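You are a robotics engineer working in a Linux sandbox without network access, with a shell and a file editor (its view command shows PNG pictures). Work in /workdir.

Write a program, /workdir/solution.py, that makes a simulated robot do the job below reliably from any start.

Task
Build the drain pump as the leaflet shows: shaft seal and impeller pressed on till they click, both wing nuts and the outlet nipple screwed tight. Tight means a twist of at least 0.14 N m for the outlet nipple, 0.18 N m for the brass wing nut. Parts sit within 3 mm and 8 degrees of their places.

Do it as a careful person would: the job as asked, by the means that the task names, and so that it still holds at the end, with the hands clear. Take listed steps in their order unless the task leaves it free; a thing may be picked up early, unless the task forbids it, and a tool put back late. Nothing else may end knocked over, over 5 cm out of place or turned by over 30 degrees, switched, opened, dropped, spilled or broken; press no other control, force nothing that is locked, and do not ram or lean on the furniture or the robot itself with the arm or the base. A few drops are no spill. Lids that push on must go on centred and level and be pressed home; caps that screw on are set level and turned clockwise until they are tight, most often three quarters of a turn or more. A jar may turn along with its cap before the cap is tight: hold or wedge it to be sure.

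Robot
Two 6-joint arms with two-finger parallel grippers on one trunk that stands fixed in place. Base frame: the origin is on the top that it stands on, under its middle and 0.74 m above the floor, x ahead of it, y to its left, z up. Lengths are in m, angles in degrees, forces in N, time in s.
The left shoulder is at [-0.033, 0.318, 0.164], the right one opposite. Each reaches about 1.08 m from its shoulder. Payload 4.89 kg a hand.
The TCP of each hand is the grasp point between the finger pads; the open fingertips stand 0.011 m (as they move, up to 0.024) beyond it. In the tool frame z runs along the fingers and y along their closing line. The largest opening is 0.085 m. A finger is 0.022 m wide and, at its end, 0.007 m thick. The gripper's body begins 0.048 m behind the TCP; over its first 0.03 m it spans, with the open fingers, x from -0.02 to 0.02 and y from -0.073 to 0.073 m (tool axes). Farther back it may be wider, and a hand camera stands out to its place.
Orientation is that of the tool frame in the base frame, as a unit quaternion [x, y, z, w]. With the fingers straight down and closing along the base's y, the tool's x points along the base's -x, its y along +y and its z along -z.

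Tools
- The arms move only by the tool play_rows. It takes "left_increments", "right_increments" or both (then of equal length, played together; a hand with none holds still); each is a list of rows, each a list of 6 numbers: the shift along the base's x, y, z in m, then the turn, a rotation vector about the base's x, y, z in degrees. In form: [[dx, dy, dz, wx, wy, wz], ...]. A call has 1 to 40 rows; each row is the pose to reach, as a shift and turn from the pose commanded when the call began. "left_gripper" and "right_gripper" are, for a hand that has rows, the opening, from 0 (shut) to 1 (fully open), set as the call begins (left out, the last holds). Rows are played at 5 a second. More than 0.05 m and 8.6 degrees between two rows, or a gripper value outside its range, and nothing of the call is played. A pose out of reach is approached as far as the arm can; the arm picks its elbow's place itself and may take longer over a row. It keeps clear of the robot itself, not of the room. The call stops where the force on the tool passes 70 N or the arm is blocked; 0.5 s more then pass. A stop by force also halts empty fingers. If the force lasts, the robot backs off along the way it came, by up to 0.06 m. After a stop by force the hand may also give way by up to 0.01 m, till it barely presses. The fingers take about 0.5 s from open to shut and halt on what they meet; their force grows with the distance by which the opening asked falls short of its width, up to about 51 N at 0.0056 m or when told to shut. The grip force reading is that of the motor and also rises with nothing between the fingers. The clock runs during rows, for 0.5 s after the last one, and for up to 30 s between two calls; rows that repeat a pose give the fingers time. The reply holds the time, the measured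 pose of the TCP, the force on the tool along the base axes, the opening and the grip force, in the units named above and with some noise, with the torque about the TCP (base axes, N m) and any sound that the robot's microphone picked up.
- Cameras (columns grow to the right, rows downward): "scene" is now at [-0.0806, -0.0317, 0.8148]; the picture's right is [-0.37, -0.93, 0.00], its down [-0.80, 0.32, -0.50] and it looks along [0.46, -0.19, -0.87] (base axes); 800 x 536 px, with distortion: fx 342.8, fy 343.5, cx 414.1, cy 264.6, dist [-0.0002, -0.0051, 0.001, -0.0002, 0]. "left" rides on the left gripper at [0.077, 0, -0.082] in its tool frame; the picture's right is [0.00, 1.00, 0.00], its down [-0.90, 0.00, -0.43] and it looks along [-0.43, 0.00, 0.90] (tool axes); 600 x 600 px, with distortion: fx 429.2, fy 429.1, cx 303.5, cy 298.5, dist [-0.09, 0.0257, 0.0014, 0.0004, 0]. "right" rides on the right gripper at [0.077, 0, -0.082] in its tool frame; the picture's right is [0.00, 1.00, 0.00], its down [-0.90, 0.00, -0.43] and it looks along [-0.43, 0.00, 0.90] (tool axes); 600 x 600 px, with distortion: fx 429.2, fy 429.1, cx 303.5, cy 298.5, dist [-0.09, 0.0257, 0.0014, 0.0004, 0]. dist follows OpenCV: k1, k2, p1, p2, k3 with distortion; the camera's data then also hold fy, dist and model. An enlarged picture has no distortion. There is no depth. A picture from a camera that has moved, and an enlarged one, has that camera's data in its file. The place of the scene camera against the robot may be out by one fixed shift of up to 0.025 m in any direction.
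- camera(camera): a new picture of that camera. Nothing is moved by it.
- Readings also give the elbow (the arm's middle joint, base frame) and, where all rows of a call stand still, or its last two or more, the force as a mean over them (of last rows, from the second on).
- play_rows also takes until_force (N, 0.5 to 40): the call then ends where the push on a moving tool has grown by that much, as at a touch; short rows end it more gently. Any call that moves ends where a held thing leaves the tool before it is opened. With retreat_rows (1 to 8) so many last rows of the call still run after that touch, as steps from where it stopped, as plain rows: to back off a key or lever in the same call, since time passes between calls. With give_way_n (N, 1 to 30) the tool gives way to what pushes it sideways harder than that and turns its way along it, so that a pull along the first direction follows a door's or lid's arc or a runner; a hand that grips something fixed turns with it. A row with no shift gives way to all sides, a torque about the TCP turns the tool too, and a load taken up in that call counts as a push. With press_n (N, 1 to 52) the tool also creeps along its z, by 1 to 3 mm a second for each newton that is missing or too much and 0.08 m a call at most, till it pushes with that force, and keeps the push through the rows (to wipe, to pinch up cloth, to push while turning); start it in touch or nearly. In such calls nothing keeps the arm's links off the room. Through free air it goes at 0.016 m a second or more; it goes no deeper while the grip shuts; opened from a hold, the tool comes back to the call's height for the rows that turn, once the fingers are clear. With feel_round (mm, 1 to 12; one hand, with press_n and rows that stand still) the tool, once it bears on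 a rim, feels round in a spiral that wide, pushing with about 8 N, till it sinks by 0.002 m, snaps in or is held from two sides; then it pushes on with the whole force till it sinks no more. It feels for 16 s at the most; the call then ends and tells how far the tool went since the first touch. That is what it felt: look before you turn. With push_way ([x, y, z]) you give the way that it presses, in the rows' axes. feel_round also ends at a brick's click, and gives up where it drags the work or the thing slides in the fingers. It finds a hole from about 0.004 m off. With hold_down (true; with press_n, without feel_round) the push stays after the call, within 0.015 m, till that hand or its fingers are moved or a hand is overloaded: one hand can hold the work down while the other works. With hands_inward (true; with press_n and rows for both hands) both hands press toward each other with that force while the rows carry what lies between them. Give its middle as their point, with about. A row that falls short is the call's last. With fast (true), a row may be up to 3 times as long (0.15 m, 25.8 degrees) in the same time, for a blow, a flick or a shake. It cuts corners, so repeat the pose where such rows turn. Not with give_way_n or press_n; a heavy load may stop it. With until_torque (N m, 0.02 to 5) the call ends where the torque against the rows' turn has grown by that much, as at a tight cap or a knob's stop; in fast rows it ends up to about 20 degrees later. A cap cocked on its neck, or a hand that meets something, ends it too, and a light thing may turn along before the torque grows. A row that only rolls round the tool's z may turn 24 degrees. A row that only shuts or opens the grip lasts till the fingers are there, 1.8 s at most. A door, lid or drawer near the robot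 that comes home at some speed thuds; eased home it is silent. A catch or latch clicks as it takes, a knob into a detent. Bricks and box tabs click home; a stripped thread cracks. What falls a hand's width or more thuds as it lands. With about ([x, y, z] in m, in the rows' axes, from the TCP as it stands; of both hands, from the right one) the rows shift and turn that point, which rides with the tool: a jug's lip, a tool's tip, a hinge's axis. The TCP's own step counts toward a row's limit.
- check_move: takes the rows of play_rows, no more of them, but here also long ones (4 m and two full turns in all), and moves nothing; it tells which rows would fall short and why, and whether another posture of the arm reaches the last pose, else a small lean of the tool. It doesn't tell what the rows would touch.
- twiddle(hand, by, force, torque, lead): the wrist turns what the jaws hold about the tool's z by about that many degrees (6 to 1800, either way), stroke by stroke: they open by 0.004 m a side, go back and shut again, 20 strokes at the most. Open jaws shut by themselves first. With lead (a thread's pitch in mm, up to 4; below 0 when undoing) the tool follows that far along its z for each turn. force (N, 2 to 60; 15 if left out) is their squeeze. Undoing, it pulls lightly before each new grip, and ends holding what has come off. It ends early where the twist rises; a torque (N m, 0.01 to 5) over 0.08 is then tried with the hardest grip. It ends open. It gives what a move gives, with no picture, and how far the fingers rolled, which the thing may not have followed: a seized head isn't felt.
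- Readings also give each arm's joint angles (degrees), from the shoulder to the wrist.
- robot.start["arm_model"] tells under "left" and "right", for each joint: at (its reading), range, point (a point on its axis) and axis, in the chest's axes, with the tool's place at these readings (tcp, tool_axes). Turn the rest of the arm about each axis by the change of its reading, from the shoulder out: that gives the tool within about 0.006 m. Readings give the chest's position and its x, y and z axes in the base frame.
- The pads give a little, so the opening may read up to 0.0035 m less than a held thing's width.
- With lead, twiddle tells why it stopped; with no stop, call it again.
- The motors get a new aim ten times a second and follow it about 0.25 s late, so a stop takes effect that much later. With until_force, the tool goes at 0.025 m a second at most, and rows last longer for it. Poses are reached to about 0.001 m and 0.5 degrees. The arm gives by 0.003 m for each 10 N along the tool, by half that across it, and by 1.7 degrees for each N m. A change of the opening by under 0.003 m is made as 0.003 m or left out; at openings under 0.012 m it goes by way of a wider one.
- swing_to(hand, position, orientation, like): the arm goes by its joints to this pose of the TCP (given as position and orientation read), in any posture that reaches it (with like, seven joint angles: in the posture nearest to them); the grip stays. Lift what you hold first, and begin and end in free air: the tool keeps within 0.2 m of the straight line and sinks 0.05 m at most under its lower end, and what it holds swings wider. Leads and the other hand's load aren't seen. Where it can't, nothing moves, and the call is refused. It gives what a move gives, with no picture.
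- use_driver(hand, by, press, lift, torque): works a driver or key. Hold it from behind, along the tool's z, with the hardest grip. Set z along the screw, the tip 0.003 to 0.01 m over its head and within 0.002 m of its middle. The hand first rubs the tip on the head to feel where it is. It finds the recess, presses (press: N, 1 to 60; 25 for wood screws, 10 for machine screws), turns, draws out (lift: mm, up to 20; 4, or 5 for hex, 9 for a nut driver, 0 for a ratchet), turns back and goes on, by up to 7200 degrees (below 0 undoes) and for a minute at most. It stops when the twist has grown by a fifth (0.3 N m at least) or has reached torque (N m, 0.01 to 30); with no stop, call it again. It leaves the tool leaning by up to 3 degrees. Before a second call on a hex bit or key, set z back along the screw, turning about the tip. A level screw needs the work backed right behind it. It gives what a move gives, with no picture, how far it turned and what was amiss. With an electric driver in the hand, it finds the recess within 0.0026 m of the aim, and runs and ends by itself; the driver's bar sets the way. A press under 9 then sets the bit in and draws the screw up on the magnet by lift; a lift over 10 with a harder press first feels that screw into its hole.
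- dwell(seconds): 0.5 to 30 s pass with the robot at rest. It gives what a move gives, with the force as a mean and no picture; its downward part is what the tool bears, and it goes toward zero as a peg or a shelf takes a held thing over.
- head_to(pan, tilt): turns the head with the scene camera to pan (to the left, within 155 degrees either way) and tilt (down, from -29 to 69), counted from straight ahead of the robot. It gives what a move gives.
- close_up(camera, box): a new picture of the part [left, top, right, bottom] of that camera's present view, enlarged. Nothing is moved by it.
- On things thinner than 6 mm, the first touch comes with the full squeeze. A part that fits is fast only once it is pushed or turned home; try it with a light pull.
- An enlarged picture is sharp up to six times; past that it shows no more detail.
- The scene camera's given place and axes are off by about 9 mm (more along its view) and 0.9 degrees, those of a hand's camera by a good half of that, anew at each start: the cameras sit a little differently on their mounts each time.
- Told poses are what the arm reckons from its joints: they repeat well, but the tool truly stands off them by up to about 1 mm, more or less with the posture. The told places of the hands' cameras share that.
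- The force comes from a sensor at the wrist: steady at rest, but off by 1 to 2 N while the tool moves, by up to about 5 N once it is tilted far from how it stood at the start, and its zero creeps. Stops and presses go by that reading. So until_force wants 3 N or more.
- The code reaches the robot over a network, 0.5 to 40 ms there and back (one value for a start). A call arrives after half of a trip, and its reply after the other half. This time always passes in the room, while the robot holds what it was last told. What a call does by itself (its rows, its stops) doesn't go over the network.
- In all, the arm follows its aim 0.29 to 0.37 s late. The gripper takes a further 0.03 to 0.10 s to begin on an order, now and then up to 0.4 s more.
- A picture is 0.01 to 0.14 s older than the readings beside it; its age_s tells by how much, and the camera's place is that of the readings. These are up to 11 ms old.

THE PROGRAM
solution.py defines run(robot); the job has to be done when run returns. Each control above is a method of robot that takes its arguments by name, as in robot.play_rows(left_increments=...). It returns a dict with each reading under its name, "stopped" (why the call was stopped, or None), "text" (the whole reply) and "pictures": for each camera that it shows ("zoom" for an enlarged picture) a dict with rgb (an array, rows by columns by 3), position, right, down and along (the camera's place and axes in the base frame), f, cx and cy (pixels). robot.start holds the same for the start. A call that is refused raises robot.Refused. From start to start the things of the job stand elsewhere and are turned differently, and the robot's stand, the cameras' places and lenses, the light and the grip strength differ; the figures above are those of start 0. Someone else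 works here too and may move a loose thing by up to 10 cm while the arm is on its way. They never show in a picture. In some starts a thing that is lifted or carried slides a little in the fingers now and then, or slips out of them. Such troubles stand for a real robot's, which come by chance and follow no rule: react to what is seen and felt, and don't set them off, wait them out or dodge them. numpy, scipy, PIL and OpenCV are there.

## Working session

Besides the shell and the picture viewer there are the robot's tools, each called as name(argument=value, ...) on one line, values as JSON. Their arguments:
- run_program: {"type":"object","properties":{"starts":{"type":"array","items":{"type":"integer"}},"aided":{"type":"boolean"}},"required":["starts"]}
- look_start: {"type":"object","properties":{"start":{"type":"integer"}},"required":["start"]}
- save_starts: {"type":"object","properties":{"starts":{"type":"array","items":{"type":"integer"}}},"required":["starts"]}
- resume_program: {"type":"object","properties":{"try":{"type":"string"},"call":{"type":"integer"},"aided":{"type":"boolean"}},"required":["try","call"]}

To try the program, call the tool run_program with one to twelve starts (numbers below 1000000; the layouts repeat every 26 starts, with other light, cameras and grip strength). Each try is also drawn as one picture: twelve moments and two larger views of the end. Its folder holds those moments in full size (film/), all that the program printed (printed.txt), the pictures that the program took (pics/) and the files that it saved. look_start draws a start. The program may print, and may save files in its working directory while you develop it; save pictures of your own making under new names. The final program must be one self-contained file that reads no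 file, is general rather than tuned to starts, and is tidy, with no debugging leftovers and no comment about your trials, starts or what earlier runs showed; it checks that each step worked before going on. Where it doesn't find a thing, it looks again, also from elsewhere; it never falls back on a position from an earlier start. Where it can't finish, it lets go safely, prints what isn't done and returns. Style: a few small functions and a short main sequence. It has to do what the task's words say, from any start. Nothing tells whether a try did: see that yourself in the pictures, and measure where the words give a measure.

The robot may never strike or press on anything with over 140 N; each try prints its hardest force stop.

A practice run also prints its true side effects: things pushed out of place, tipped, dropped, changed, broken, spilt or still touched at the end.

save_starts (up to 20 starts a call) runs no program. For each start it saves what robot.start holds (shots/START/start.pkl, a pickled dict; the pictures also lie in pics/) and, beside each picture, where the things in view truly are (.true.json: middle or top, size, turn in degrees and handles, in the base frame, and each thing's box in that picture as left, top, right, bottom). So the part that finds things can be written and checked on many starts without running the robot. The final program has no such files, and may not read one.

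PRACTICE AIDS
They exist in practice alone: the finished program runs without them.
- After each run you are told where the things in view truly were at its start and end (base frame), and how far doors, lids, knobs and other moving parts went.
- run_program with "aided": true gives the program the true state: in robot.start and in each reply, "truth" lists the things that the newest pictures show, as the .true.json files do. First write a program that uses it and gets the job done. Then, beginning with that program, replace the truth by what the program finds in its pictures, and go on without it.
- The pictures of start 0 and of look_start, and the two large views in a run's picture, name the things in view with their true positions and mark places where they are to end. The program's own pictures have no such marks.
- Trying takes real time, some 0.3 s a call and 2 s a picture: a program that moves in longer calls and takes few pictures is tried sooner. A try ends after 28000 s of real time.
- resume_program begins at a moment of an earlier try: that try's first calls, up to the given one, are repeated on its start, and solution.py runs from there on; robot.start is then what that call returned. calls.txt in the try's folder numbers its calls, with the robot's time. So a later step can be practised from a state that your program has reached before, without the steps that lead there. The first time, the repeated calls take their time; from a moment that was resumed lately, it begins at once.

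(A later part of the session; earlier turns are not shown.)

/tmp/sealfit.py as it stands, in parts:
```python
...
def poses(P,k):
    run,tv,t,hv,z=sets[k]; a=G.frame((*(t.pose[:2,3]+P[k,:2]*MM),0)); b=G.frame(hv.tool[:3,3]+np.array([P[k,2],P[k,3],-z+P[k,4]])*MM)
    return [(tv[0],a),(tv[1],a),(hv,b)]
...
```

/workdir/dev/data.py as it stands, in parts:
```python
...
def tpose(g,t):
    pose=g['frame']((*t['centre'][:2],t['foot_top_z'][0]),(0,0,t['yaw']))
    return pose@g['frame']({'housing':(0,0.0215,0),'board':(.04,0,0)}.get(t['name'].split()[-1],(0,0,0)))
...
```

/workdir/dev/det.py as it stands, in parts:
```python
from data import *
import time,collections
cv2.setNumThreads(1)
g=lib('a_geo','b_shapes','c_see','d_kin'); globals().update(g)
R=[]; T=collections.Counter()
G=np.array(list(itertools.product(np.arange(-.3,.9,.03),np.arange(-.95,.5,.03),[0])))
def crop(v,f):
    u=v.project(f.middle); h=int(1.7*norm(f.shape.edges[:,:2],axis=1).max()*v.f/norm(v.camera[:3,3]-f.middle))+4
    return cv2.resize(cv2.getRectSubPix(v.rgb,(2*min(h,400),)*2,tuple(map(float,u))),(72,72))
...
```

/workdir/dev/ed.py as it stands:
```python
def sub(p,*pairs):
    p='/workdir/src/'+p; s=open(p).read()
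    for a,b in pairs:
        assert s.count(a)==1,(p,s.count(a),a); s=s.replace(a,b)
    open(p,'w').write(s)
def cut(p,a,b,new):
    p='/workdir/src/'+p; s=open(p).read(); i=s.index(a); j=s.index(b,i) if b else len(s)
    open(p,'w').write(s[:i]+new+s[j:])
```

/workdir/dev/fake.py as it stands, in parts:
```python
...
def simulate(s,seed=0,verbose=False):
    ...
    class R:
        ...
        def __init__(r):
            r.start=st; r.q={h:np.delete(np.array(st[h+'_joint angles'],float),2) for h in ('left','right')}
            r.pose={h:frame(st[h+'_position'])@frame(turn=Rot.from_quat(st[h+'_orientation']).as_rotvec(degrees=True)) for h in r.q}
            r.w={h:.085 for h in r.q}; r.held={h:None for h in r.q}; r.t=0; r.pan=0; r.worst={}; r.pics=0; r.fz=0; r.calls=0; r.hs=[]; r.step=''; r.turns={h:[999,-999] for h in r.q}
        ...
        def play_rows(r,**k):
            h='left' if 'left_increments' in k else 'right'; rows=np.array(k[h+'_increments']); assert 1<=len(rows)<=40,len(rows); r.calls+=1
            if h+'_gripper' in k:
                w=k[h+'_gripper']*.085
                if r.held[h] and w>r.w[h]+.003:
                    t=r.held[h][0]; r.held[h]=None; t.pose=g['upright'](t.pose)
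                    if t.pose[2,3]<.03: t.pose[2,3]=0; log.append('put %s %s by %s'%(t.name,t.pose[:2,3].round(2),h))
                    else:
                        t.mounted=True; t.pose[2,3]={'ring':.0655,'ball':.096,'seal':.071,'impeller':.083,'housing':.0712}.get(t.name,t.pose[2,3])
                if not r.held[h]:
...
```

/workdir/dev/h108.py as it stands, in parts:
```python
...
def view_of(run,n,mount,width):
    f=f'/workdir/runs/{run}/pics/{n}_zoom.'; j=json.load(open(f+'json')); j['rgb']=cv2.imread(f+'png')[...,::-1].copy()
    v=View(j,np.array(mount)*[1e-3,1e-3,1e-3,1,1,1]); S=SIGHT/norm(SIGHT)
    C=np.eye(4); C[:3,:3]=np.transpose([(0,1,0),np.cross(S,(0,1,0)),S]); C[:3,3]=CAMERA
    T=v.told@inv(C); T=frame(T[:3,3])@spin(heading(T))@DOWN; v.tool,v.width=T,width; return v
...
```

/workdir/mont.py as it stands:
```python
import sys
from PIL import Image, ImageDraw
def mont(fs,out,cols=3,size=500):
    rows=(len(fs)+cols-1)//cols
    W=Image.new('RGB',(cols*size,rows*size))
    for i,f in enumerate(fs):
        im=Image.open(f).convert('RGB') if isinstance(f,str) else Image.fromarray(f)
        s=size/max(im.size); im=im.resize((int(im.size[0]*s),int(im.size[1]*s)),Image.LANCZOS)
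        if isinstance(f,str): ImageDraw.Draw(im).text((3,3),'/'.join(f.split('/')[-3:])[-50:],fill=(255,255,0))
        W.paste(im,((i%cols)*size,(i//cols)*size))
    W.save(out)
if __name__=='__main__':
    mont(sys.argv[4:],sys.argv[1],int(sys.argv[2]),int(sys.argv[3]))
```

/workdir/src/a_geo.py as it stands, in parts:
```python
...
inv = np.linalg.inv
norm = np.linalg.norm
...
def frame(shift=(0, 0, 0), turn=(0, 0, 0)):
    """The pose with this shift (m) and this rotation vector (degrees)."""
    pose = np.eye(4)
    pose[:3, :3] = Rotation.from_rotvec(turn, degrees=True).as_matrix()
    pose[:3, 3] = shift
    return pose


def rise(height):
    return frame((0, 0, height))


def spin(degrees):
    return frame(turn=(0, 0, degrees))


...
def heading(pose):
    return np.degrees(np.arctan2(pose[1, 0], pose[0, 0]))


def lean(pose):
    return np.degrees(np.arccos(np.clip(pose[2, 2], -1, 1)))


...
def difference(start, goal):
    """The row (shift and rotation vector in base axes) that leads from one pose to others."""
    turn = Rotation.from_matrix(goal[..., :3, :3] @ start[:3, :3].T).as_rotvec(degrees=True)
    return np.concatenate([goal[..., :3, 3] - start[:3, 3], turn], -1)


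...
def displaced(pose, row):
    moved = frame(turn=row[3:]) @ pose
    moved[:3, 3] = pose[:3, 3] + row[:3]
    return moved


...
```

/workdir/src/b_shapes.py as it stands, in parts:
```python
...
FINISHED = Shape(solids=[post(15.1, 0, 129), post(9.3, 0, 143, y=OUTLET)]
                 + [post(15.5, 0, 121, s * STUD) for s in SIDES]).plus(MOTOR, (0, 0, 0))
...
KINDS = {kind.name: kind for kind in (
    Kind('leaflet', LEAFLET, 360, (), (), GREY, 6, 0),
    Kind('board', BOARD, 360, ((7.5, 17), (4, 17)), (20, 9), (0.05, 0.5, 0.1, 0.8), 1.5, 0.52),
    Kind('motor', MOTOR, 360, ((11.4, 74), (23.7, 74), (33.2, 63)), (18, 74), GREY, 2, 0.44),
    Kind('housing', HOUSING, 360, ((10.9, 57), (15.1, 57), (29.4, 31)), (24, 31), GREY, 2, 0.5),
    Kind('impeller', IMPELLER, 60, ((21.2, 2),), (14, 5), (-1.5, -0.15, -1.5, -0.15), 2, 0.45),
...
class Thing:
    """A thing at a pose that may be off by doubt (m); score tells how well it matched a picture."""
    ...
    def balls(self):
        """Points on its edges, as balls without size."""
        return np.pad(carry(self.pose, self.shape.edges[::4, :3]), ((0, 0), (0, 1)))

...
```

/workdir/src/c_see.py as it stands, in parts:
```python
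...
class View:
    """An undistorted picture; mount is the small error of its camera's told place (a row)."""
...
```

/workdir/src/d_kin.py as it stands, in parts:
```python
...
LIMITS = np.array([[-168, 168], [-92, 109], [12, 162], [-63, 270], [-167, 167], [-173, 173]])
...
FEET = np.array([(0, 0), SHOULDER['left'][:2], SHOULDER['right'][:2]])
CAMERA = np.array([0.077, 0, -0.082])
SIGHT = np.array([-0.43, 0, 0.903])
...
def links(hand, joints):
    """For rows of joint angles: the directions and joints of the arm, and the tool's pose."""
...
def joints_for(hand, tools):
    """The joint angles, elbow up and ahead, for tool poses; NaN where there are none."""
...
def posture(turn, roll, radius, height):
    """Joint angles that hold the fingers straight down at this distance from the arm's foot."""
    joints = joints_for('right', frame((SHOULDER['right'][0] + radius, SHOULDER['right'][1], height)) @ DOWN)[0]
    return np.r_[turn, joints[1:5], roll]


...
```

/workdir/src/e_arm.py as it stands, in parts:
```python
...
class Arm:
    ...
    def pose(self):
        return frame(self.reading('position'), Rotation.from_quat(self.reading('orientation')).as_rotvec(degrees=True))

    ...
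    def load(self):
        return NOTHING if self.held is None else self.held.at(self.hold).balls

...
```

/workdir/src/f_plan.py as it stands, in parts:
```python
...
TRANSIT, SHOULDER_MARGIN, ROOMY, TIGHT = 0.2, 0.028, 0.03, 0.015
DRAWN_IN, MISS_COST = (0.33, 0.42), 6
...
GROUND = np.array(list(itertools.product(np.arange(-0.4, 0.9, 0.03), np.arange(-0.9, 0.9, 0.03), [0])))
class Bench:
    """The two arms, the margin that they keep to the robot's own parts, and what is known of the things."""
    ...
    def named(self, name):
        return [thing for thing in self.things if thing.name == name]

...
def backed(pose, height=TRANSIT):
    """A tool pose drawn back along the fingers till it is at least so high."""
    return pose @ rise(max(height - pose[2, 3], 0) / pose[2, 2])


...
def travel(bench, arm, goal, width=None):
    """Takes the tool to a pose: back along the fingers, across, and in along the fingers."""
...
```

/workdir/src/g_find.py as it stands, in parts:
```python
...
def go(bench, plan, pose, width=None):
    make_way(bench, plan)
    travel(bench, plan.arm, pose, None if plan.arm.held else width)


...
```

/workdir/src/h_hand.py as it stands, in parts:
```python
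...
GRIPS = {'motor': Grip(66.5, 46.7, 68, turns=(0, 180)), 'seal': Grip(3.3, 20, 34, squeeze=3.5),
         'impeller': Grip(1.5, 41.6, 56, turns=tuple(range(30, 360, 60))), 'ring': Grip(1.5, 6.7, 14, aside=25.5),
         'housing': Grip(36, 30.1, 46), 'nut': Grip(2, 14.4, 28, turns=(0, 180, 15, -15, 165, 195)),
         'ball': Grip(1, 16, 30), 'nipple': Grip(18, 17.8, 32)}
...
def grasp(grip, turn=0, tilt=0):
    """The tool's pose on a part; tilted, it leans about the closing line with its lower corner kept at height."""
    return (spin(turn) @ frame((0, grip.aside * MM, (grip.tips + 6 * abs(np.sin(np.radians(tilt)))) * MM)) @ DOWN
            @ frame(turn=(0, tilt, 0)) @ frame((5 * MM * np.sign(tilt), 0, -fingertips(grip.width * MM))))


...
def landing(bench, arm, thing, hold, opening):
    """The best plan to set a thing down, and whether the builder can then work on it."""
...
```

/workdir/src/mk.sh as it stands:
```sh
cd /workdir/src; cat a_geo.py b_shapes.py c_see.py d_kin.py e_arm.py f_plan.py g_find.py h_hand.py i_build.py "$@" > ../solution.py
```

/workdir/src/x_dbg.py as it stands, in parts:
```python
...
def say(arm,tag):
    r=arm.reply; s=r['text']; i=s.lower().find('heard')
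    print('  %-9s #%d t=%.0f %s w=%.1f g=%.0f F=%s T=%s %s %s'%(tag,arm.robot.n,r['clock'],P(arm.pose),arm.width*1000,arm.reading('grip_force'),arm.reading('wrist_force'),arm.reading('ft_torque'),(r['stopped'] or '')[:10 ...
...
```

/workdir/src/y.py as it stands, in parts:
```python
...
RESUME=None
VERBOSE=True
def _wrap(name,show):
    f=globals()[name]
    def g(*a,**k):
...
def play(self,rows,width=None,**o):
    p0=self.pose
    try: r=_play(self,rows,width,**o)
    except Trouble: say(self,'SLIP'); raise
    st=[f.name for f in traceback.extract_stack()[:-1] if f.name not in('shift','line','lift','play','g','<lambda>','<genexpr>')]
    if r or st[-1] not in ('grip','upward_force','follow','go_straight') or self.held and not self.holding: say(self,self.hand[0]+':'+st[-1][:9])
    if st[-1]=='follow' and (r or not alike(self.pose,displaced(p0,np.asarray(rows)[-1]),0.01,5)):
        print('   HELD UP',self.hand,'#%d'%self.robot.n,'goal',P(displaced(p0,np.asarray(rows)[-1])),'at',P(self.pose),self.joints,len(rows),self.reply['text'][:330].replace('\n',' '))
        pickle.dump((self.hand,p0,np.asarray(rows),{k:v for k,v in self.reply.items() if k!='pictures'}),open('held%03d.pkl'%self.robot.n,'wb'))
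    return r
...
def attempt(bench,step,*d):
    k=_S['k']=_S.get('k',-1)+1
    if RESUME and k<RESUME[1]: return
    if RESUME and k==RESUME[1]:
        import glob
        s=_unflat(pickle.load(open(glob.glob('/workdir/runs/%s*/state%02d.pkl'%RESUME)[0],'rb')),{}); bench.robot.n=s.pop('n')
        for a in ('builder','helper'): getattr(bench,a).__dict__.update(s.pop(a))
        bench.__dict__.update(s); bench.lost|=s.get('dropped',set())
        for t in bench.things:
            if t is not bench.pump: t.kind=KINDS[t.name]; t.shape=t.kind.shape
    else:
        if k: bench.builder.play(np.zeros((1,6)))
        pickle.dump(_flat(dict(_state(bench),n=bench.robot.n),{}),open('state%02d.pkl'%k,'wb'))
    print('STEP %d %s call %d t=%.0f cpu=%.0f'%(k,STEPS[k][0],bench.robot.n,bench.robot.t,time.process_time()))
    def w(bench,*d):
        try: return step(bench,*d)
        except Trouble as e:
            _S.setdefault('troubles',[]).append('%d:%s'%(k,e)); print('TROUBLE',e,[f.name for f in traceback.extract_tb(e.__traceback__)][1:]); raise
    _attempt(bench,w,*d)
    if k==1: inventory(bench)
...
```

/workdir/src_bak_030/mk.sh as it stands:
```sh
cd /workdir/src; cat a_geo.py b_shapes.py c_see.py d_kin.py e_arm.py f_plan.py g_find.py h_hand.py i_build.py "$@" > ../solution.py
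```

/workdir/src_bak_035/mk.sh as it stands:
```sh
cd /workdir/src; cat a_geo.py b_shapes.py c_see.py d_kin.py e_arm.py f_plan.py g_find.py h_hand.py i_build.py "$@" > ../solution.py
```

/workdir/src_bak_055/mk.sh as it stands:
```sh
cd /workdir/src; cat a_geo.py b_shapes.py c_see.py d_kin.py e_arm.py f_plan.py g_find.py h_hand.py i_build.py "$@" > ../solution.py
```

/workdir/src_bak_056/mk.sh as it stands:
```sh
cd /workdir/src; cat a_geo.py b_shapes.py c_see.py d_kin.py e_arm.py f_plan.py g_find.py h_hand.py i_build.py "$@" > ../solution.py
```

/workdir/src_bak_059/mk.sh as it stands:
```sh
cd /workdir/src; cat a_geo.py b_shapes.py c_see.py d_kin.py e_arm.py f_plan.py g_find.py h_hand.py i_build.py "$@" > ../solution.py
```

View /tmp/m.png

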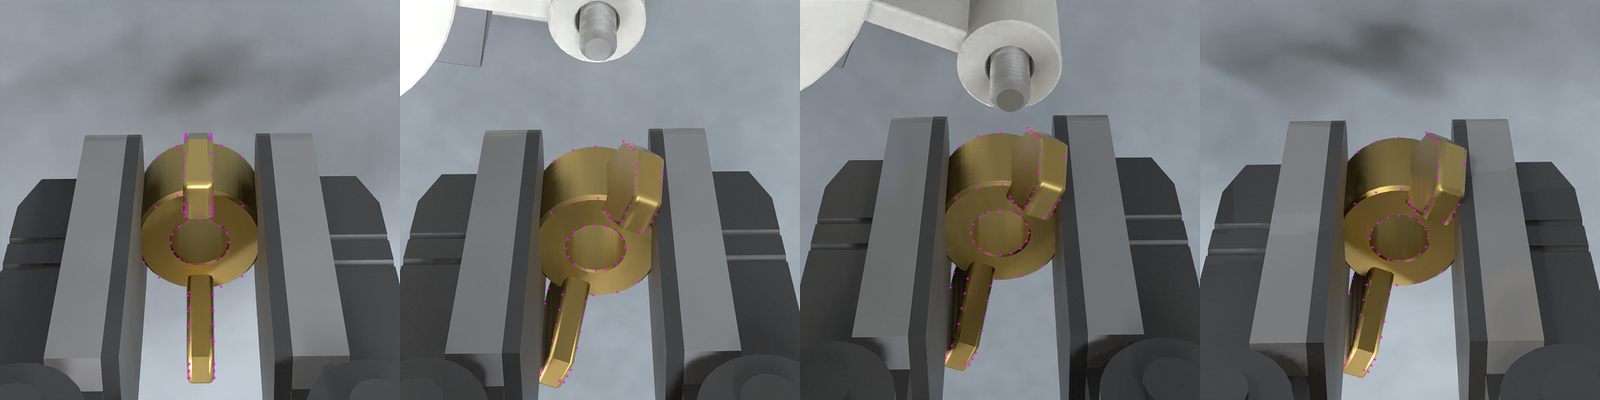

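```bash
cd /workdir && cat > /tmp/t.py <<'E'
import sys; sys.path.insert(0,'/workdir/dev')
from h108 import *
for run,ns in (('056_start108',(267,271)),):
  for n in ns:
    v=view_of(run,n,[0]*6,.0144); print(n,P(v.tool),joints_for('right',v.tool), joints_for('right',v.tool@spin(3)),LIMITS[5])
for n in (353,357,362,378):
    f=f'/workdir/runs/059_start114/pics/{n}_zoom.'; j=json.load(open(f+'json')); j['rgb']=np.zeros((9,9,3))
    v=View(j,np.zeros(6)); S=SIGHT/norm(SIGHT); C=np.eye(4); C[:3,:3]=np.transpose([(0,1,0),np.cross(S,(0,1,0)),S]); C[:3,3]=CAMERA
    T=v.told@inv(C); print(n,P(T),T[:3,2],joints_for('right',[T,backed(T)]))
E
python /tmp/t.py; V=1 python dev/fake.py 10 | cut -c1-1500; cat src/d_kin.py
```

```text
267 (231.8 -46.3 168.7 | 28.3 lean 0.0) [[  46.301   -8.465  124.759  116.294   90.    -161.969]] [[  46.301   -8.465  124.759  116.294   90.    -158.969]] [-173  173]
271 (232.4 -44.3 153.4 | 41.6 lean 0.0) [[nan nan nan nan nan nan]] [[  46.436   -6.961  126.034  119.073   90.    -172.199]] [-173  173]
353 (116.9 259.0 90.5 | 163.4 lean 135.0) [-0.676  0.206 -0.707] [[ 59.088  34.176  91.848 112.474  46.681  70.366]
 [ 50.062  28.609  80.696  87.99   49.396  58.777]]
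357 (78.5 270.7 50.3 | 162.4 lean 135.0) [-0.672  0.217 -0.708] [[ 62.49   37.677  94.351 122.588  45.842  76.343]
 [ 49.896  27.902  81.941  89.192  49.139  59.821]]
362 (72.4 272.2 44.4 | 161.9 lean 135.0) [-0.674  0.212 -0.707] [[ 63.047  38.355  94.266 123.267  45.808  77.121]
 [ 49.989  28.185  81.434  88.659  49.254  60.009]]
378 (182.9 -117.5 53.9 | -167.4 lean 135.4) [-0.685 -0.158 -0.712] [[ 32.257  11.501 125.378  93.904  76.58   14.225]
 [ 27.363  15.197  94.606  66.088  79.941  10.59 ]]
L10 t=720 h=[0.03/0.07/0.13] cpu=37 motor [0.197, 0.079] r=0.52 turns {'left': [-90, 32], 'right': [13, 89]} {}
    find_parts t=45 leaflet off 8; cal on motor 4 views, vis 1.0; stand_motor t=64 leaflet off 8; take seal by right tilt 0; UNSEEN nut 0.00; take impeller by right tilt 0; take ring by right tilt 24; put ring [ 0.17 -0.15] by right; take ring by right tilt 0; cal on motor 4 views, vis 1.0; UNSEEN nut 0.00; take housing by left tilt 12; put housing [0.2  0.27] by left; take housing by right tilt 0; take nut by right tilt 35; put nut [ 0.17 -0.12] by right; take nut by right tilt 0; take nut by right tilt 35; put nut [ 0.2  -0.09] by right; take nut by right tilt 0; take ball by right tilt 12; put ball [ 0.17 -0.09] by right; take ball by right tilt 0; take nipple by right tilt 12; put nipple [ 0.17 -0.12] by right; take nipple by right tilt 0; The pump is built.


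# ---------------------------------------------------------------- the arms' geometry

UPPER, FORE, OFFSET, WRIST, FLANGE = 0.425, 0.392, 0.134, 0.1, 0.242
LIMITS = np.array([[-168, 168], [-92, 109], [12, 162], [-63, 270], [-167, 167], [-173, 173]])
OUTMOST = {'left': -30, 'right': -75}
HANDED = {'left': -1.0, 'right': 1.0}
SHOULDER = {'left': np.array([0.06, 0.42, 0.164]), 'right': np.array([0.06, -0.42, 0.164])}
FEET = np.array([(0, 0), SHOULDER['left'][:2], SHOULDER['right'][:2]])
CAMERA = np.array([0.077, 0, -0.082])
SIGHT = np.array([-0.43, 0, 0.903])
OPEN = 0.085
NOTHING = np.zeros((0, 4))
MAST = np.vstack([np.linspace((0, 0, 0.1, 0.02), (-0.17, 0, 0.78, 0.02), 30),
                  np.linspace((-0.095, 0, 0.11, 0.022), (0.045, 0, 0.11, 0.022), 8),
                  np.linspace((0, 0, 0, 0.052), (0, 0, 0.08, 0.04), 4)])
FIRST_SHOULDER, FIRST_UPPER, FIRST_ELBOW, FIRST_WRIST, FIRST_CAMERA, FIRST_PAD, FIRST_LOAD = 6, 10, 22, 38, 52, 58, 64


def links(hand, joints):
    """For rows of joint angles: the directions and joints of the arm, and the tool's pose."""
    q, s = np.radians(np.atleast_2d(joints)).T[:, :, None], HANDED[hand]
    out = np.c_[np.cos(q[0]), s * np.sin(q[0]), 0 * q[0]]
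    side, pitch = s * np.cross(UP, out), q[1] + q[2] - q[3]
    upper, fore, link, ahead = (np.sin(a) * out + np.cos(a) * UP
                                for a in (q[1], q[1] + q[2], pitch + np.pi / 2, pitch + np.pi))
    z = np.cos(q[4]) * side + np.sin(q[4]) * ahead
    x = np.cos(q[5]) * link + s * np.sin(q[5]) * np.cross(z, link)
    elbow = SHOULDER[hand] + UPPER * upper
    wrist = elbow + FORE * fore
    tool = np.tile(np.eye(4), (len(z), 1, 1))
    tool[:, :3] = np.stack([-x, -np.cross(z, x), z, wrist + OFFSET * side + WRIST * link + FLANGE * z], 2)
    return side, upper, link, elbow, wrist, tool


def joints_for(hand, tools):
    """The joint angles, elbow up and ahead, for tool poses; NaN where there are none."""
    tools, s = np.reshape(tools, (-1, 4, 4)), HANDED[hand]
    x, z = tools[:, :3, 0], tools[:, :3, 2]
    centre = tools[:, :3, 3] - FLANGE * z - SHOULDER[hand]
    with np.errstate(invalid='ignore'):
        turn = np.arctan2(centre[:, 1], centre[:, 0]) - s * np.arcsin(OFFSET / norm(centre[:, :2], axis=1))
        out = np.c_[np.cos(turn), np.sin(turn), 0 * turn]
        bend = np.arccos(dot(z, s * np.cross(UP, out)))
        pitch = np.arctan2(-dot(z, out), -z[:, 2])
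        link = np.cos(pitch)[:, None] * out - np.sin(pitch)[:, None] * UP
        ahead, above = dot(centre - WRIST * link, out), (centre - WRIST * link)[:, 2]
        elbow = np.arccos((ahead ** 2 + above ** 2 - UPPER ** 2 - FORE ** 2) / (2 * UPPER * FORE))
    shoulder = np.arctan2(ahead, above) - np.arctan2(FORE * np.sin(elbow), UPPER + FORE * np.cos(elbow))
    roll = np.arctan2(-s * dot(x, np.cross(z, link)), -dot(x, link))
    joints = np.degrees(np.c_[s * turn, shoulder, elbow, shoulder + elbow - pitch, bend, roll])
    joints[:, 0] = (joints[:, 0] + 180) % 360 - 180
    joints[~((joints > LIMITS[:, 0]) & (joints < LIMITS[:, 1])).all(1) | (dot(centre, out) < 0.12)] = np.nan
    return joints


def posture(turn, roll, radius, height):
    """Joint angles that hold the fingers straight down at this distance from the arm's foot."""
    joints = joints_for('right', frame((SHOULDER['right'][0] + radius, SHOULDER['right'][1], height)) @ DOWN)[0]
    return np.r_[turn, joints[1:5], roll]


def body(hand, joints, width=OPEN, load=NOTHING):
    """The arm as a chain of balls (x, y, z, radius) for rows of joint angles, and its load (balls in tool axes)."""
    side, _, link, elbow, wrist, tool = links(hand, joints)
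    base, flange = SHOULDER[hand] + 0 * side, wrist + OFFSET * side + WRIST * link
    limbs = ((base - 0.155 * UP, base - 0.155 * UP, 0.064, 1), (base - 0.1 * UP, base + 0.02 * UP, 0.06, 5),
             (base + 0.068 * side, base + 0.158 * side, 0.06, 4), (base + 0.138 * side, elbow + 0.138 * side, 0.05, 12),
             (elbow + 0.03 * side, elbow + 0.15 * side, 0.06, 4), (elbow, wrist, 0.04, 12),
             (wrist - 0.013 * side, wrist + 0.127 * side, 0.056, 4), (flange - 0.14 * link, flange, 0.04, 5),
             (flange - 0.025 * tool[:, :3, 2], flange + 0.14 * tool[:, :3, 2], 0.044, 5))
    half, tip = width / 2, fingertips(width)
    finger = ((0, 0.044 + 0.22 * width, -0.058, 0.018), (0, half + 0.014, -0.035, 0.018),
              (0, half + 0.004, tip - 0.024, 0.013),
              (-0.006, half + 0.003, tip - 0.006, 0.006), (0.006, half + 0.003, tip - 0.006, 0.006))
    gripper = np.vstack([(0.055, 0, -0.11, 0.022), (0.082, 0, -0.097, 0.02),
                         *((x, s * y, z, r) for x, y, z, r in finger for s in SIDES), load])
    centres = [np.linspace(a, b, count, axis=1) for a, b, _, count in limbs]
    centres = np.hstack(centres + [gripper[:, :3] @ tool[:, :3, :3].transpose(0, 2, 1) + tool[:, None, :3, 3]])
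    radii = np.concatenate([[r] * count for _, _, r, count in limbs] + [gripper[:, 3]])
    return np.dstack([centres, radii + 0 * centres[..., 0]])
```

```bash
cd /workdir && cat > dev/t114.py <<'E'
import sys; sys.path.insert(0,'/workdir/dev')
from h108 import *
import traceback
from scipy.spatial.transform import Rotation as Rot
def tool_of(run,n):
    f=f'/workdir/runs/{run}/pics/{n}_zoom.'; j=json.load(open(f+'json')); j['rgb']=np.zeros((9,9,3))
    v=View(j,np.zeros(6)); S=SIGHT/norm(SIGHT); C=np.eye(4); C[:3,:3]=np.transpose([(0,1,0),np.cross(S,(0,1,0)),S]); C[:3,3]=CAMERA
    return v.told@inv(C)
class R:
    Refused=type('Refused',(Exception,),{})
    def __init__(r,poses): r.pose=poses; r.w={'right':.0144,'left':.085}; r.start=r.reply()
    def reply(r):
        o={'stopped':None,'text':''}
        for h,p in r.pose.items(): o.update({h+'_position':p[:3,3].round(4),h+'_orientation':Rot.from_matrix(p[:3,:3]).as_quat().round(3),h+'_width':r.w[h],h+'_joint angles':np.insert(joints_for(h,p)[0],2,0)})
        return o
    def play_rows(r,**k):
        h='left' if 'left_increments' in k else 'right'; rows=np.array(k[h+'_increments']); p0=prev=r.pose[h]
        if np.isnan(rows).any(): print('   NaN rows',np.isnan(rows).any(1).nonzero()[0],len(rows)); raise r.Refused
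        for i,row in enumerate(rows):
            p=displaced(p0,row); d=difference(prev,p); prev=p
            if norm(d[:3])>.05 or norm(d[3:])>8.6: print('   long',i,len(rows),d); raise r.Refused
        r.pose[h]=p; print('   play',h,len(rows),P(p)); return r.reply()
for turn in (-90,-75,-60):
  for seed in range(2):
    rng=np.random.default_rng(seed)
    r=R({'right':tool_of('059_start114',362),'left':links('left',posture(turn,0,*DRAWN_IN))[-1][0]}); b=Bench(r); b.helper.outmost=-90
    T=[Thing(KINDS[t['name'].split()[-1]],tpose(g,t)) for t in L[10]]
    if not any(t.name=='leaflet' for t in T): T.append(Thing(KINDS['leaflet'],frame((-.174,.079,0),(0,0,85))))
    feet=[t.balls[t.balls[:,2]<.02,:2] for t in T]; sides=ConvexHull(np.vstack([FEET,*feet])).equations
    b.ground=GROUND[(GROUND[:,:2]@sides[:,:2].T+sides[:,2]<-.02).all(1)]
    b.things=[t for t in T if t.name in('motor','leaflet','board','ball','nipple')]
    for t in b.things: t.doubt=.002 if t.name=='motor' else .012; t.pose=frame((*rng.normal(0,.004,2),0))@t.pose
    b.pump=b.named('motor')[0]; b.pump.shape=FINISHED; b.loose={n:len(b.named(n)) for n in KINDS}
    a=b.builder; a.hold=inv(grasp(GRIPS['nut'],0,45)); a.held=Thing(KINDS['nut'],a.pose@a.hold); a.asked=0; a.opening=.028
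    if lean(a.held.pose)>20: a.hold=inv(grasp(GRIPS['nut'],0,-45)); a.held.pose=a.pose@a.hold
    print(turn,seed,P(a.held.pose))
    goal=tool_of('059_start114',378)
    for k in range(3):
        try: travel(b,a,goal); break
        except Trouble as e: print('  ',e)
E
python dev/t114.py
```

```text
-90 0 (59.6 276.2 17.6 | 162.2 lean 0.3)
   play right 6 (148.8 248.1 124.6 | 161.9 lean 135.0)
   play right 13 (252.9 16.2 168.6 | -179.1 lean 139.2)
   play right 13 (182.9 -117.5 53.9 | -167.3 lean 135.4)
-90 1 (59.6 276.2 17.6 | 162.2 lean 0.3)
   play right 6 (148.8 248.1 124.6 | 161.9 lean 135.0)
   play right 13 (252.9 16.2 168.6 | -179.1 lean 139.2)
   play right 13 (182.9 -117.5 53.9 | -167.3 lean 135.4)
-75 0 (59.6 276.2 17.6 | 162.2 lean 0.3)
   play right 10 (216.5 226.7 195.8 | 161.9 lean 135.0)
   play right 12 (249.5 -10.2 167.3 | -176.8 lean 138.6)
   play right 12 (182.9 -117.6 54.0 | -167.4 lean 135.3)
-75 1 (59.6 276.2 17.6 | 162.2 lean 0.3)
   play right 10 (216.5 226.7 195.8 | 161.9 lean 135.0)
   play right 12 (249.5 -10.2 167.3 | -176.8 lean 138.6)
   play right 12 (182.9 -117.6 54.0 | -167.4 lean 135.3)
-60 0 (59.6 276.2 17.6 | 162.2 lean 0.3)
   play right 10 (216.5 226.7 195.8 | 161.9 lean 135.0)
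   play right 12 (249.5 -10.2 167.3 | -176.8 lean 138.6)
   play right 12 (182.9 -117.6 54.0 | -167.4 lean 135.3)
-60 1 (59.6 276.2 17.6 | 162.2 lean 0.3)
   play right 10 (216.5 226.7 195.8 | 161.9 lean 135.0)
   play right 12 (249.5 -10.2 167.3 | -176.8 lean 138.6)
   play right 12 (182.9 -117.6 54.0 | -167.4 lean 135.3)
```

```bash
cd /workdir && cat > dev/probe.py <<'E'
def run(robot):
    s=robot.start; print({k:s[k] for k in s if k.endswith(('position','angles','orientation')) and 'chest' not in k}, s['text'][s['text'].find('head pan'):][:600])
E
cp dev/probe.py solution.py
```

```text
(no output)
```

resume_program(try="059_start114", call=321)

```text
start 114: the program ran to its end; ended at 519 s after 0 calls; force stops 0; side effects: pump nut1 is still touched; picture: runs/065_start114/film.png
truly, at the start (base frame, m): drain pump motor middle [0.197, 0.079, 0.056], turned -93.0 degrees; sealing ring middle [-0.034, -0.263, 0.022], turned 53.0 degrees; pump housing middle [0.167, 0.303, 0.029], turned -104.0 degrees; check ball middle [0.105, -0.037, 0.008], turned -38.0 degrees; shaft seal middle [0.273, -0.132, 0.006], turned 167.0 degrees; impeller middle [0.174, -0.097, 0.007], turned 59.0 degrees; brass wing nut middle [0.096, 0.016, 0.009], turned 97.0 degrees; brass wing nut middle [0.044, 0.282, 0.009], turned 162.0 degrees; outlet nipple middle [0.067, 0.127, 0.02], turned -49.0 degrees
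truly, at the end (base frame, m): drain pump motor middle [0.195, 0.08, 0.056], turned -93.0 degrees; pump housing middle [0.174, 0.081, 0.1], turned -93.0 degrees; check ball middle [0.105, -0.037, 0.008], turned -38.0 degrees; impeller middle [0.195, 0.08, 0.091], turned 147.0 degrees; brass wing nut middle [0.06, 0.276, 0.026], turned 162.0 degrees; outlet nipple middle [0.067, 0.127, 0.02], turned -49.0 degrees; leaflet middle [-0.174, 0.079, 0.133], turned 85.0 degrees
{'left_position': [0.268, 0.6766, 0.4205], 'left_orientation': [-0.609, 0.793, -0.001, 0.0], 'left_joint angles': [-75.0, -24.2, 0.0, 97.8, 73.6, 89.9, 0.0], 'right_position': [0.0726, 0.2721, 0.0444], 'right_orientation': [0.144, 0.912, 0.057, -0.38], 'right_joint angles': [63.0, 38.3, 0.0, 94.3, 123.2, 45.7, 77.2]} head pan, tilt: [-19.9, 68.8]
```

resume_program(try="059_start114", call=324)

```text
start 114: the program ran to its end; ended at 550 s after 0 calls; force stops 0; side effects: pump nut1 is still touched; picture: runs/066_start114/film.png
truly, at the start (base frame, m): drain pump motor middle [0.197, 0.079, 0.056], turned -93.0 degrees; sealing ring middle [-0.034, -0.263, 0.022], turned 53.0 degrees; pump housing middle [0.167, 0.303, 0.029], turned -104.0 degrees; check ball middle [0.105, -0.037, 0.008], turned -38.0 degrees; shaft seal middle [0.273, -0.132, 0.006], turned 167.0 degrees; impeller middle [0.174, -0.097, 0.007], turned 59.0 degrees; brass wing nut middle [0.096, 0.016, 0.009], turned 97.0 degrees; brass wing nut middle [0.044, 0.282, 0.009], turned 162.0 degrees; outlet nipple middle [0.067, 0.127, 0.02], turned -49.0 degrees
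truly, at the end (base frame, m): drain pump motor middle [0.195, 0.08, 0.056], turned -93.0 degrees; pump housing middle [0.174, 0.081, 0.1], turned -93.0 degrees; check ball middle [0.105, -0.037, 0.008], turned -38.0 degrees; impeller middle [0.195, 0.08, 0.091], turned 147.0 degrees; brass wing nut middle [0.198, 0.131, 0.113], turned 157.0 degrees; brass wing nut middle [0.097, 0.265, 0.065], turned 163.0 degrees; outlet nipple middle [0.067, 0.127, 0.02], turned -49.0 degrees; leaflet middle [-0.174, 0.079, 0.133], turned 85.0 degrees
{'left_position': [0.2678, 0.6767, 0.4204], 'left_orientation': [-0.609, 0.793, -0.001, 0.001], 'left_joint angles': [-75.1, -24.2, 0.0, 97.8, 73.5, 89.8, 0.0], 'right_position': [0.1088, 0.2611, 0.0826], 'right_orientation': [0.141, 0.913, 0.057, -0.38], 'right_joint angles': [59.7, 34.7, 0.0, 92.6, 114.6, 46.3, 72.2]} head pan, tilt: [-19.9, 68.8]
```

```bash
cd /workdir && sh src/mk.sh && wc -l solution.py
```

```text
2108 solution.py
```

```bash
cd /workdir && python - <<'E'
s=open('dev/t114.py').read()
s=s.replace("for turn in (-90,-75,-60):\n  for seed in range(2):","for turn in (-90,-75):\n  for seed in range(int(sys.argv[1]),int(sys.argv[2])):")
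s=s[:s.index("    goal=tool_of")]+'''    import time
    for k in range(3):
        t0=time.process_time()
        try:
            plan,_=landing(b,a,a.held,a.hold,a.opening); print('   goal',P(plan.poses[-1]),plan.wait[0],round(plan.cost,1),'cpu %.1f'%(time.process_time()-t0)); go(b,plan,rise(.02)@plan.poses[-1]); break
        except Trouble as e: print('  ',e,'cpu %.1f'%(time.process_time()-t0))
'''
s=s.replace("rng.normal(0,.004,2)","rng.normal(0,.012 if t.name=='leaflet' else .003,2)").replace("; print('   play',h,len(rows),P(p))","").replace("b.helper.outmost=-90","b.helper.outmost=-90; b.margin=(TIGHT,ROOMY)[seed%2]")
open('dev/t114.py','w').write(s)
E
(python dev/t114.py 0 6 > /tmp/a.txt 2>&1 &  python dev/t114.py 6 12 > /tmp/b.txt 2>&1; wait); cat /tmp/a.txt /tmp/b.txt; cat src/g_find.py | grep -n "def go" -A14
```

```text
-90 0 (59.6 276.2 17.6 | 162.2 lean 0.3)
   goal (183.1 -117.2 33.7 | -167.8 lean 135.0) -90.00000000000001 0.3 cpu 0.4
-90 1 (59.6 276.2 17.6 | 162.2 lean 0.3)
   goal (213.1 -87.2 33.7 | -167.8 lean 135.0) -90.00000000000001 0.3 cpu 0.5
-90 2 (59.6 276.2 17.6 | 162.2 lean 0.3)
   goal (183.1 -117.2 33.7 | -167.8 lean 135.0) -90.00000000000001 0.3 cpu 0.5
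-90 3 (59.6 276.2 17.6 | 162.2 lean 0.3)
   goal (32.8 205.9 33.7 | 162.2 lean 135.0) -90.00000000000001 1.1 cpu 0.3
-90 4 (59.6 276.2 17.6 | 162.2 lean 0.3)
   goal (2.8 205.9 33.7 | 162.2 lean 135.0) -90.00000000000001 0.9 cpu 0.4
-90 5 (59.6 276.2 17.6 | 162.2 lean 0.3)
   goal (183.1 -117.2 33.7 | -167.8 lean 135.0) -90.00000000000001 0.3 cpu 0.5
-75 0 (59.6 276.2 17.6 | 162.2 lean 0.3)
   goal (183.1 -117.2 33.7 | -167.8 lean 135.0) -75.0 0.3 cpu 0.4
-75 1 (59.6 276.2 17.6 | 162.2 lean 0.3)
   goal (213.1 -87.2 33.7 | -167.8 lean 135.0) -75.0 0.3 cpu 0.5
-75 2 (59.6 276.2 17.6 | 162.2 lean 0.3)
   goal (183.1 -117.2 33.7 | -167.8 lean 135.0) -75.0 0.3 cpu 0.5
-75 3 (59.6 276.2 17.6 | 162.2 lean 0.3)
   goal (32.8 205.9 33.7 | 162.2 lean 135.0) -75.0 1.4 cpu 0.3
-75 4 (59.6 276.2 17.6 | 162.2 lean 0.3)
   goal (2.8 205.9 33.7 | 162.2 lean 135.0) -75.0 1.2 cpu 0.4
-75 5 (59.6 276.2 17.6 | 162.2 lean 0.3)
   goal (183.1 -117.2 33.7 | -167.8 lean 135.0) -75.0 0.3 cpu 0.5
-90 6 (59.6 276.2 17.6 | 162.2 lean 0.3)
   goal (213.1 -87.2 33.7 | -167.8 lean 135.0) -90.00000000000001 0.3 cpu 0.4
-90 7 (59.6 276.2 17.6 | 162.2 lean 0.3)
   goal (213.1 -87.2 33.7 | -167.8 lean 135.0) -90.00000000000001 0.3 cpu 0.4
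-90 8 (59.6 276.2 17.6 | 162.2 lean 0.3)
   goal (2.8 205.9 33.7 | 162.2 lean 135.0) -90.00000000000001 0.9 cpu 0.3
-90 9 (59.6 276.2 17.6 | 162.2 lean 0.3)
   goal (213.1 -87.2 33.7 | -167.8 lean 135.0) -90.00000000000001 0.3 cpu 0.3
-90 10 (59.6 276.2 17.6 | 162.2 lean 0.3)
   goal (183.1 -117.2 33.7 | -167.8 lean 135.0) -90.00000000000001 0.3 cpu 0.4
-90 11 (59.6 276.2 17.6 | 162.2 lean 0.3)
   goal (213.1 -87.2 33.7 | -167.8 lean 135.0) -90.00000000000001 0.3 cpu 0.3
-75 6 (59.6 276.2 17.6 | 162.2 lean 0.3)
   goal (213.1 -87.2 33.7 | -167.8 lean 135.0) -75.0 0.3 cpu 0.4
-75 7 (59.6 276.2 17.6 | 162.2 lean 0.3)
   goal (213.1 -87.2 33.7 | -167.8 lean 135.0) -75.0 0.3 cpu 0.4
-75 8 (59.6 276.2 17.6 | 162.2 lean 0.3)
   goal (2.8 205.9 33.7 | 162.2 lean 135.0) -75.0 1.2 cpu 0.3
-75 9 (59.6 276.2 17.6 | 162.2 lean 0.3)
   goal (213.1 -87.2 33.7 | -167.8 lean 135.0) -75.0 0.3 cpu 0.3
-75 10 (59.6 276.2 17.6 | 162.2 lean 0.3)
   goal (183.1 -117.2 33.7 | -167.8 lean 135.0) -75.0 0.3 cpu 0.4
-75 11 (59.6 276.2 17.6 | 162.2 lean 0.3)
   goal (213.1 -87.2 33.7 | -167.8 lean 135.0) -75.0 0.3 cpu 0.3
132:def go(bench, plan, pose, width=None):
133-    make_way(bench, plan)
134-    travel(bench, plan.arm, pose, None if plan.arm.held else width)
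135-
136-
137-def look_from(bench, thing, distances):
138-    """Points the hand camera that gets there best at a thing's supposed place; gives its arm, or None."""
139-    for distance in distances:
140-        plans = list(filter(None, (viewpoint(bench, arm, thing, distance) for arm in (bench.builder, bench.helper))))
141-        if plans:
142-            plan = min(plans, key=lambda plan: plan.cost + (plan.arm is bench.helper))
143-            with contextlib.suppress(Trouble):
144-                go(bench, plan, plan.poses[-1], OPEN)
145-            return plan.arm
146-    return None
```

```bash
cd /workdir && python - <<'E'
import sys; sys.path.insert(0,'dev')
from ed import *
sub('y.py',("    except Trouble: say(self,'SLIP'); raise\n","""    except Trouble as e:
        say(self,'SLIP')
        if e.__cause__:
            print('   REFUSED',e.__cause__,np.round(np.asarray(rows),3).tolist()[:4]); f=sys._getframe(); d={'rows':np.asarray(rows),'p0':p0}
            while f:
                if f.f_code.co_name in('travel','follow'): d.update({f.f_code.co_name+k:v for k,v in f.f_locals.items() if isinstance(v,np.ndarray)})
                f=f.f_back
            pickle.dump(d,open('refused%03d.pkl'%self.robot.n,'wb'))
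        raise
"""),("    if RESUME and k<RESUME[1]: return\n","    if RESUME and k<RESUME[1] or k>LAST: return\n"),("VERBOSE=True\n","VERBOSE=True\nLAST=11\n"))
E
sh src/mk.sh x_dbg.py y.py; sed -i 's/^LAST=11/LAST=99/' src/y.py
```

```text
(no output)
```

run_program(starts=[114])

```text
start 114: the program ran to its end; ended at 682 s after 403 calls; force stops 0; side effects: none; picture: runs/067_start114/film.png
truly, at the start (base frame, m): drain pump motor middle [0.197, 0.079, 0.056], turned -93.0 degrees; sealing ring middle [-0.034, -0.263, 0.022], turned 53.0 degrees; pump housing middle [0.167, 0.303, 0.029], turned -104.0 degrees; check ball middle [0.105, -0.037, 0.008], turned -38.0 degrees; shaft seal middle [0.273, -0.132, 0.006], turned 167.0 degrees; impeller middle [0.174, -0.097, 0.007], turned 59.0 degrees; brass wing nut middle [0.096, 0.016, 0.009], turned 97.0 degrees; brass wing nut middle [0.044, 0.282, 0.009], turned 162.0 degrees; outlet nipple middle [0.067, 0.127, 0.02], turned -49.0 degrees
truly, at the end (base frame, m): drain pump motor middle [0.199, 0.078, 0.056], turned -95.0 degrees; sealing ring middle [0.199, 0.078, 0.069], turned -12.0 degrees; pump housing middle [0.177, 0.08, 0.1], turned -94.0 degrees; check ball middle [0.105, -0.037, 0.008], turned -38.0 degrees; impeller middle [0.199, 0.078, 0.091], turned 25.0 degrees; brass wing nut middle [0.203, 0.13, 0.113], turned 151.0 degrees; brass wing nut middle [0.194, 0.026, 0.117], turned 82.0 degrees; outlet nipple middle [0.067, 0.127, 0.02], turned -49.0 degrees; leaflet middle [-0.174, 0.079, 0.133], turned 85.0 degrees
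END t=682 pics=131 cpu=115 ['7:the ring slipped from the fingers', '7:the ring was not where it had been seen', '8:the right hand did not get where it should', '8:the right hand did not get where it should']
```

```bash
cd /workdir && sh src/mk.sh; grep -n "REFUSED\|TROUBLE\|MISS" runs/067_start114/log.txt | cut -c1-700; ls runs/067_start114/*.pkl | grep -v "/o[0-9]"
```

```text
84:TROUBLE the ring slipped from the fingers ['lay_ring', 'fetch', 'make_handy', 'relocate', 'set_down', 'go', 'travel', 'follow', 'play', 'play']
97:TROUBLE the ring was not where it had been seen ['lay_ring', 'fetch', 'take', 'look_over', 'inspect']
159:   MISS (199.5 270.2 60.0 | -29.0 lean 0.0) [ 67.6  34.8  82.5 117.4  89.9 -83.6] clock: 382.3
171:TROUBLE the right hand did not get where it should ['lay_housing', 'fetch', 'take', 'reach_round', 'expect', 'expect']
179:   MISS (199.4 270.1 60.0 | 1.0 lean 0.0) [  67.6   35.2   82.9  118.3   90.2 -113.1] clock: 394.4
191:TROUBLE the right hand did not get where it should ['lay_housing', 'fetch', 'take', 'reach_round', 'expect', 'expect']
runs/067_start114/state00.pkl
runs/067_start114/state01.pkl
runs/067_start114/state02.pkl
runs/067_start114/state03.pkl
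runs/067_start114/state04.pkl
runs/067_start114/state05.pkl
runs/067_start114/state06.pkl
runs/067_start114/state07.pkl
runs/067_start114/state08.pkl
runs/067_start114/state09.pkl
runs/067_start114/state10.pkl
runs/067_start114/state11.pkl
```

```bash
cd /workdir && grep -h -i "refus\|Gave up" runs/050_start82/log.txt runs/050_start82/printed.txt | cut -c1-600; grep -h "HELD UP" runs/050_start82/log.txt | cut -c1-200 | head -3; sed -n 159,171p runs/067_start114/log.txt | cut -c1-300; grep -il "refus" runs/*/printed.txt runs/*/log.txt
```

```text
Gave up: row 1 steps farther than a row can; nothing moved. Not done: start the second wing nut; run the second wing nut down; tighten the wing nuts; put the ball in; start the nipple; run the nipple down; tighten the nipple.
Refused: row 1 steps farther than a row can; nothing moved
Gave up: row 1 steps farther than a row can; nothing moved. Not done: start the second wing nut; run the second wing nut down; tighten the wing nuts; put the ball in; start the nipple; run the nipple  END t=690 pics=104 cpu=72 ['11:the right arm was held up on its way', '11:the right arm was held up on its way', '11:the right arm was held up on its way', '11:the right arm was held up on its way', '11:the right arm was held up on its way', '11:the right arm was held up on its way', '11:the right arm was held up on its way', '11:the right arm was held up on its way', 'CRASH hunk[-1], 0.01, 5):\n
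   MISS (199.5 270.2 60.0 | -29.0 lean 0.0) [ 67.6  34.8  82.5 117.4  89.9 -83.6] clock: 382.3
left_position: [0.3614, 0.2857, 0.4198]
left_orientation: [-0.001, 1.0, -0.001, 0.001]
left_wrist_force: [-0.8, 0.3, -0.3]
left_ft_torque: [-0.05, -0.1, -0.02]
left_width: 0.0463
left_grip_force: 0.0
left_joint angles: [-0.1, -24.3, 0.0, 98.0, 73.7, 89.9, 0.0]
left_elbow: [-0.1149, 0.4131, 0.5508]
right_position: [0.1995, 0.2699, 0.0912]
right_orientation: [0.969, -0.249, -0.001, -0.001]
right_wrist_forc
TROUBLE the right hand did not get where it should ['lay_housing', 'fetch', 'take', 'reach_round', 'expect', 'expect']
runs/003_start0/printed.txt
runs/007_start11/printed.txt
runs/007_start8/printed.txt
runs/020_start7/printed.txt
runs/050_start82/printed.txt
runs/059_start114/printed.txt
runs/050_start82/log.txt
```

```bash
cd /workdir && cat > solution.py <<'E'
import numpy as np
def run(robot):
    z=np.array([-0.674,0.212,-0.707])
    rows=[[*(-z*d),0,0,0] for d in np.arange(1,9)*.022]
    print(robot.check_move(right_increments=rows)['text'][:600])
    r=robot.play_rows(right_increments=rows[:5]+rows[4:5]); print(r['right_position'],r['stopped'],r['text'][r['text'].find('head pan'):])
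E
```

```text
(no output)
```

resume_program(try="059_start114", call=321)

```text
start 114: the program ran to its end; ended at 521 s after 2 calls; force stops 0; side effects: pump nut1 is still touched; picture: runs/068_start114/film.png
truly, at the start (base frame, m): drain pump motor middle [0.197, 0.079, 0.056], turned -93.0 degrees; sealing ring middle [-0.034, -0.263, 0.022], turned 53.0 degrees; pump housing middle [0.167, 0.303, 0.029], turned -104.0 degrees; check ball middle [0.105, -0.037, 0.008], turned -38.0 degrees; shaft seal middle [0.273, -0.132, 0.006], turned 167.0 degrees; impeller middle [0.174, -0.097, 0.007], turned 59.0 degrees; brass wing nut middle [0.096, 0.016, 0.009], turned 97.0 degrees; brass wing nut middle [0.044, 0.282, 0.009], turned 162.0 degrees; outlet nipple middle [0.067, 0.127, 0.02], turned -49.0 degrees
truly, at the end (base frame, m): drain pump motor middle [0.195, 0.08, 0.056], turned -93.0 degrees; pump housing middle [0.174, 0.081, 0.1], turned -93.0 degrees; check ball middle [0.105, -0.037, 0.008], turned -38.0 degrees; impeller middle [0.195, 0.08, 0.091], turned 147.0 degrees; brass wing nut middle [0.198, 0.131, 0.113], turned 157.0 degrees; brass wing nut middle [0.097, 0.265, 0.065], turned 163.0 degrees; outlet nipple middle [0.067, 0.127, 0.02], turned -49.0 degrees; leaflet middle [-0.174, 0.079, 0.133], turned 85.0 degrees
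right hand would fall short: row 3, 4, 5, 6, 7, 8 (row 3: the arm would meet the other arm; short by 0.012 m and 0.0 degrees; another posture of the arm reaches the last pose)
[0.1089, 0.2609, 0.0829] None head pan, tilt: [-19.9, 68.8]
```

```bash
cd /workdir && sh src/mk.sh
```

```text
(no output)
```

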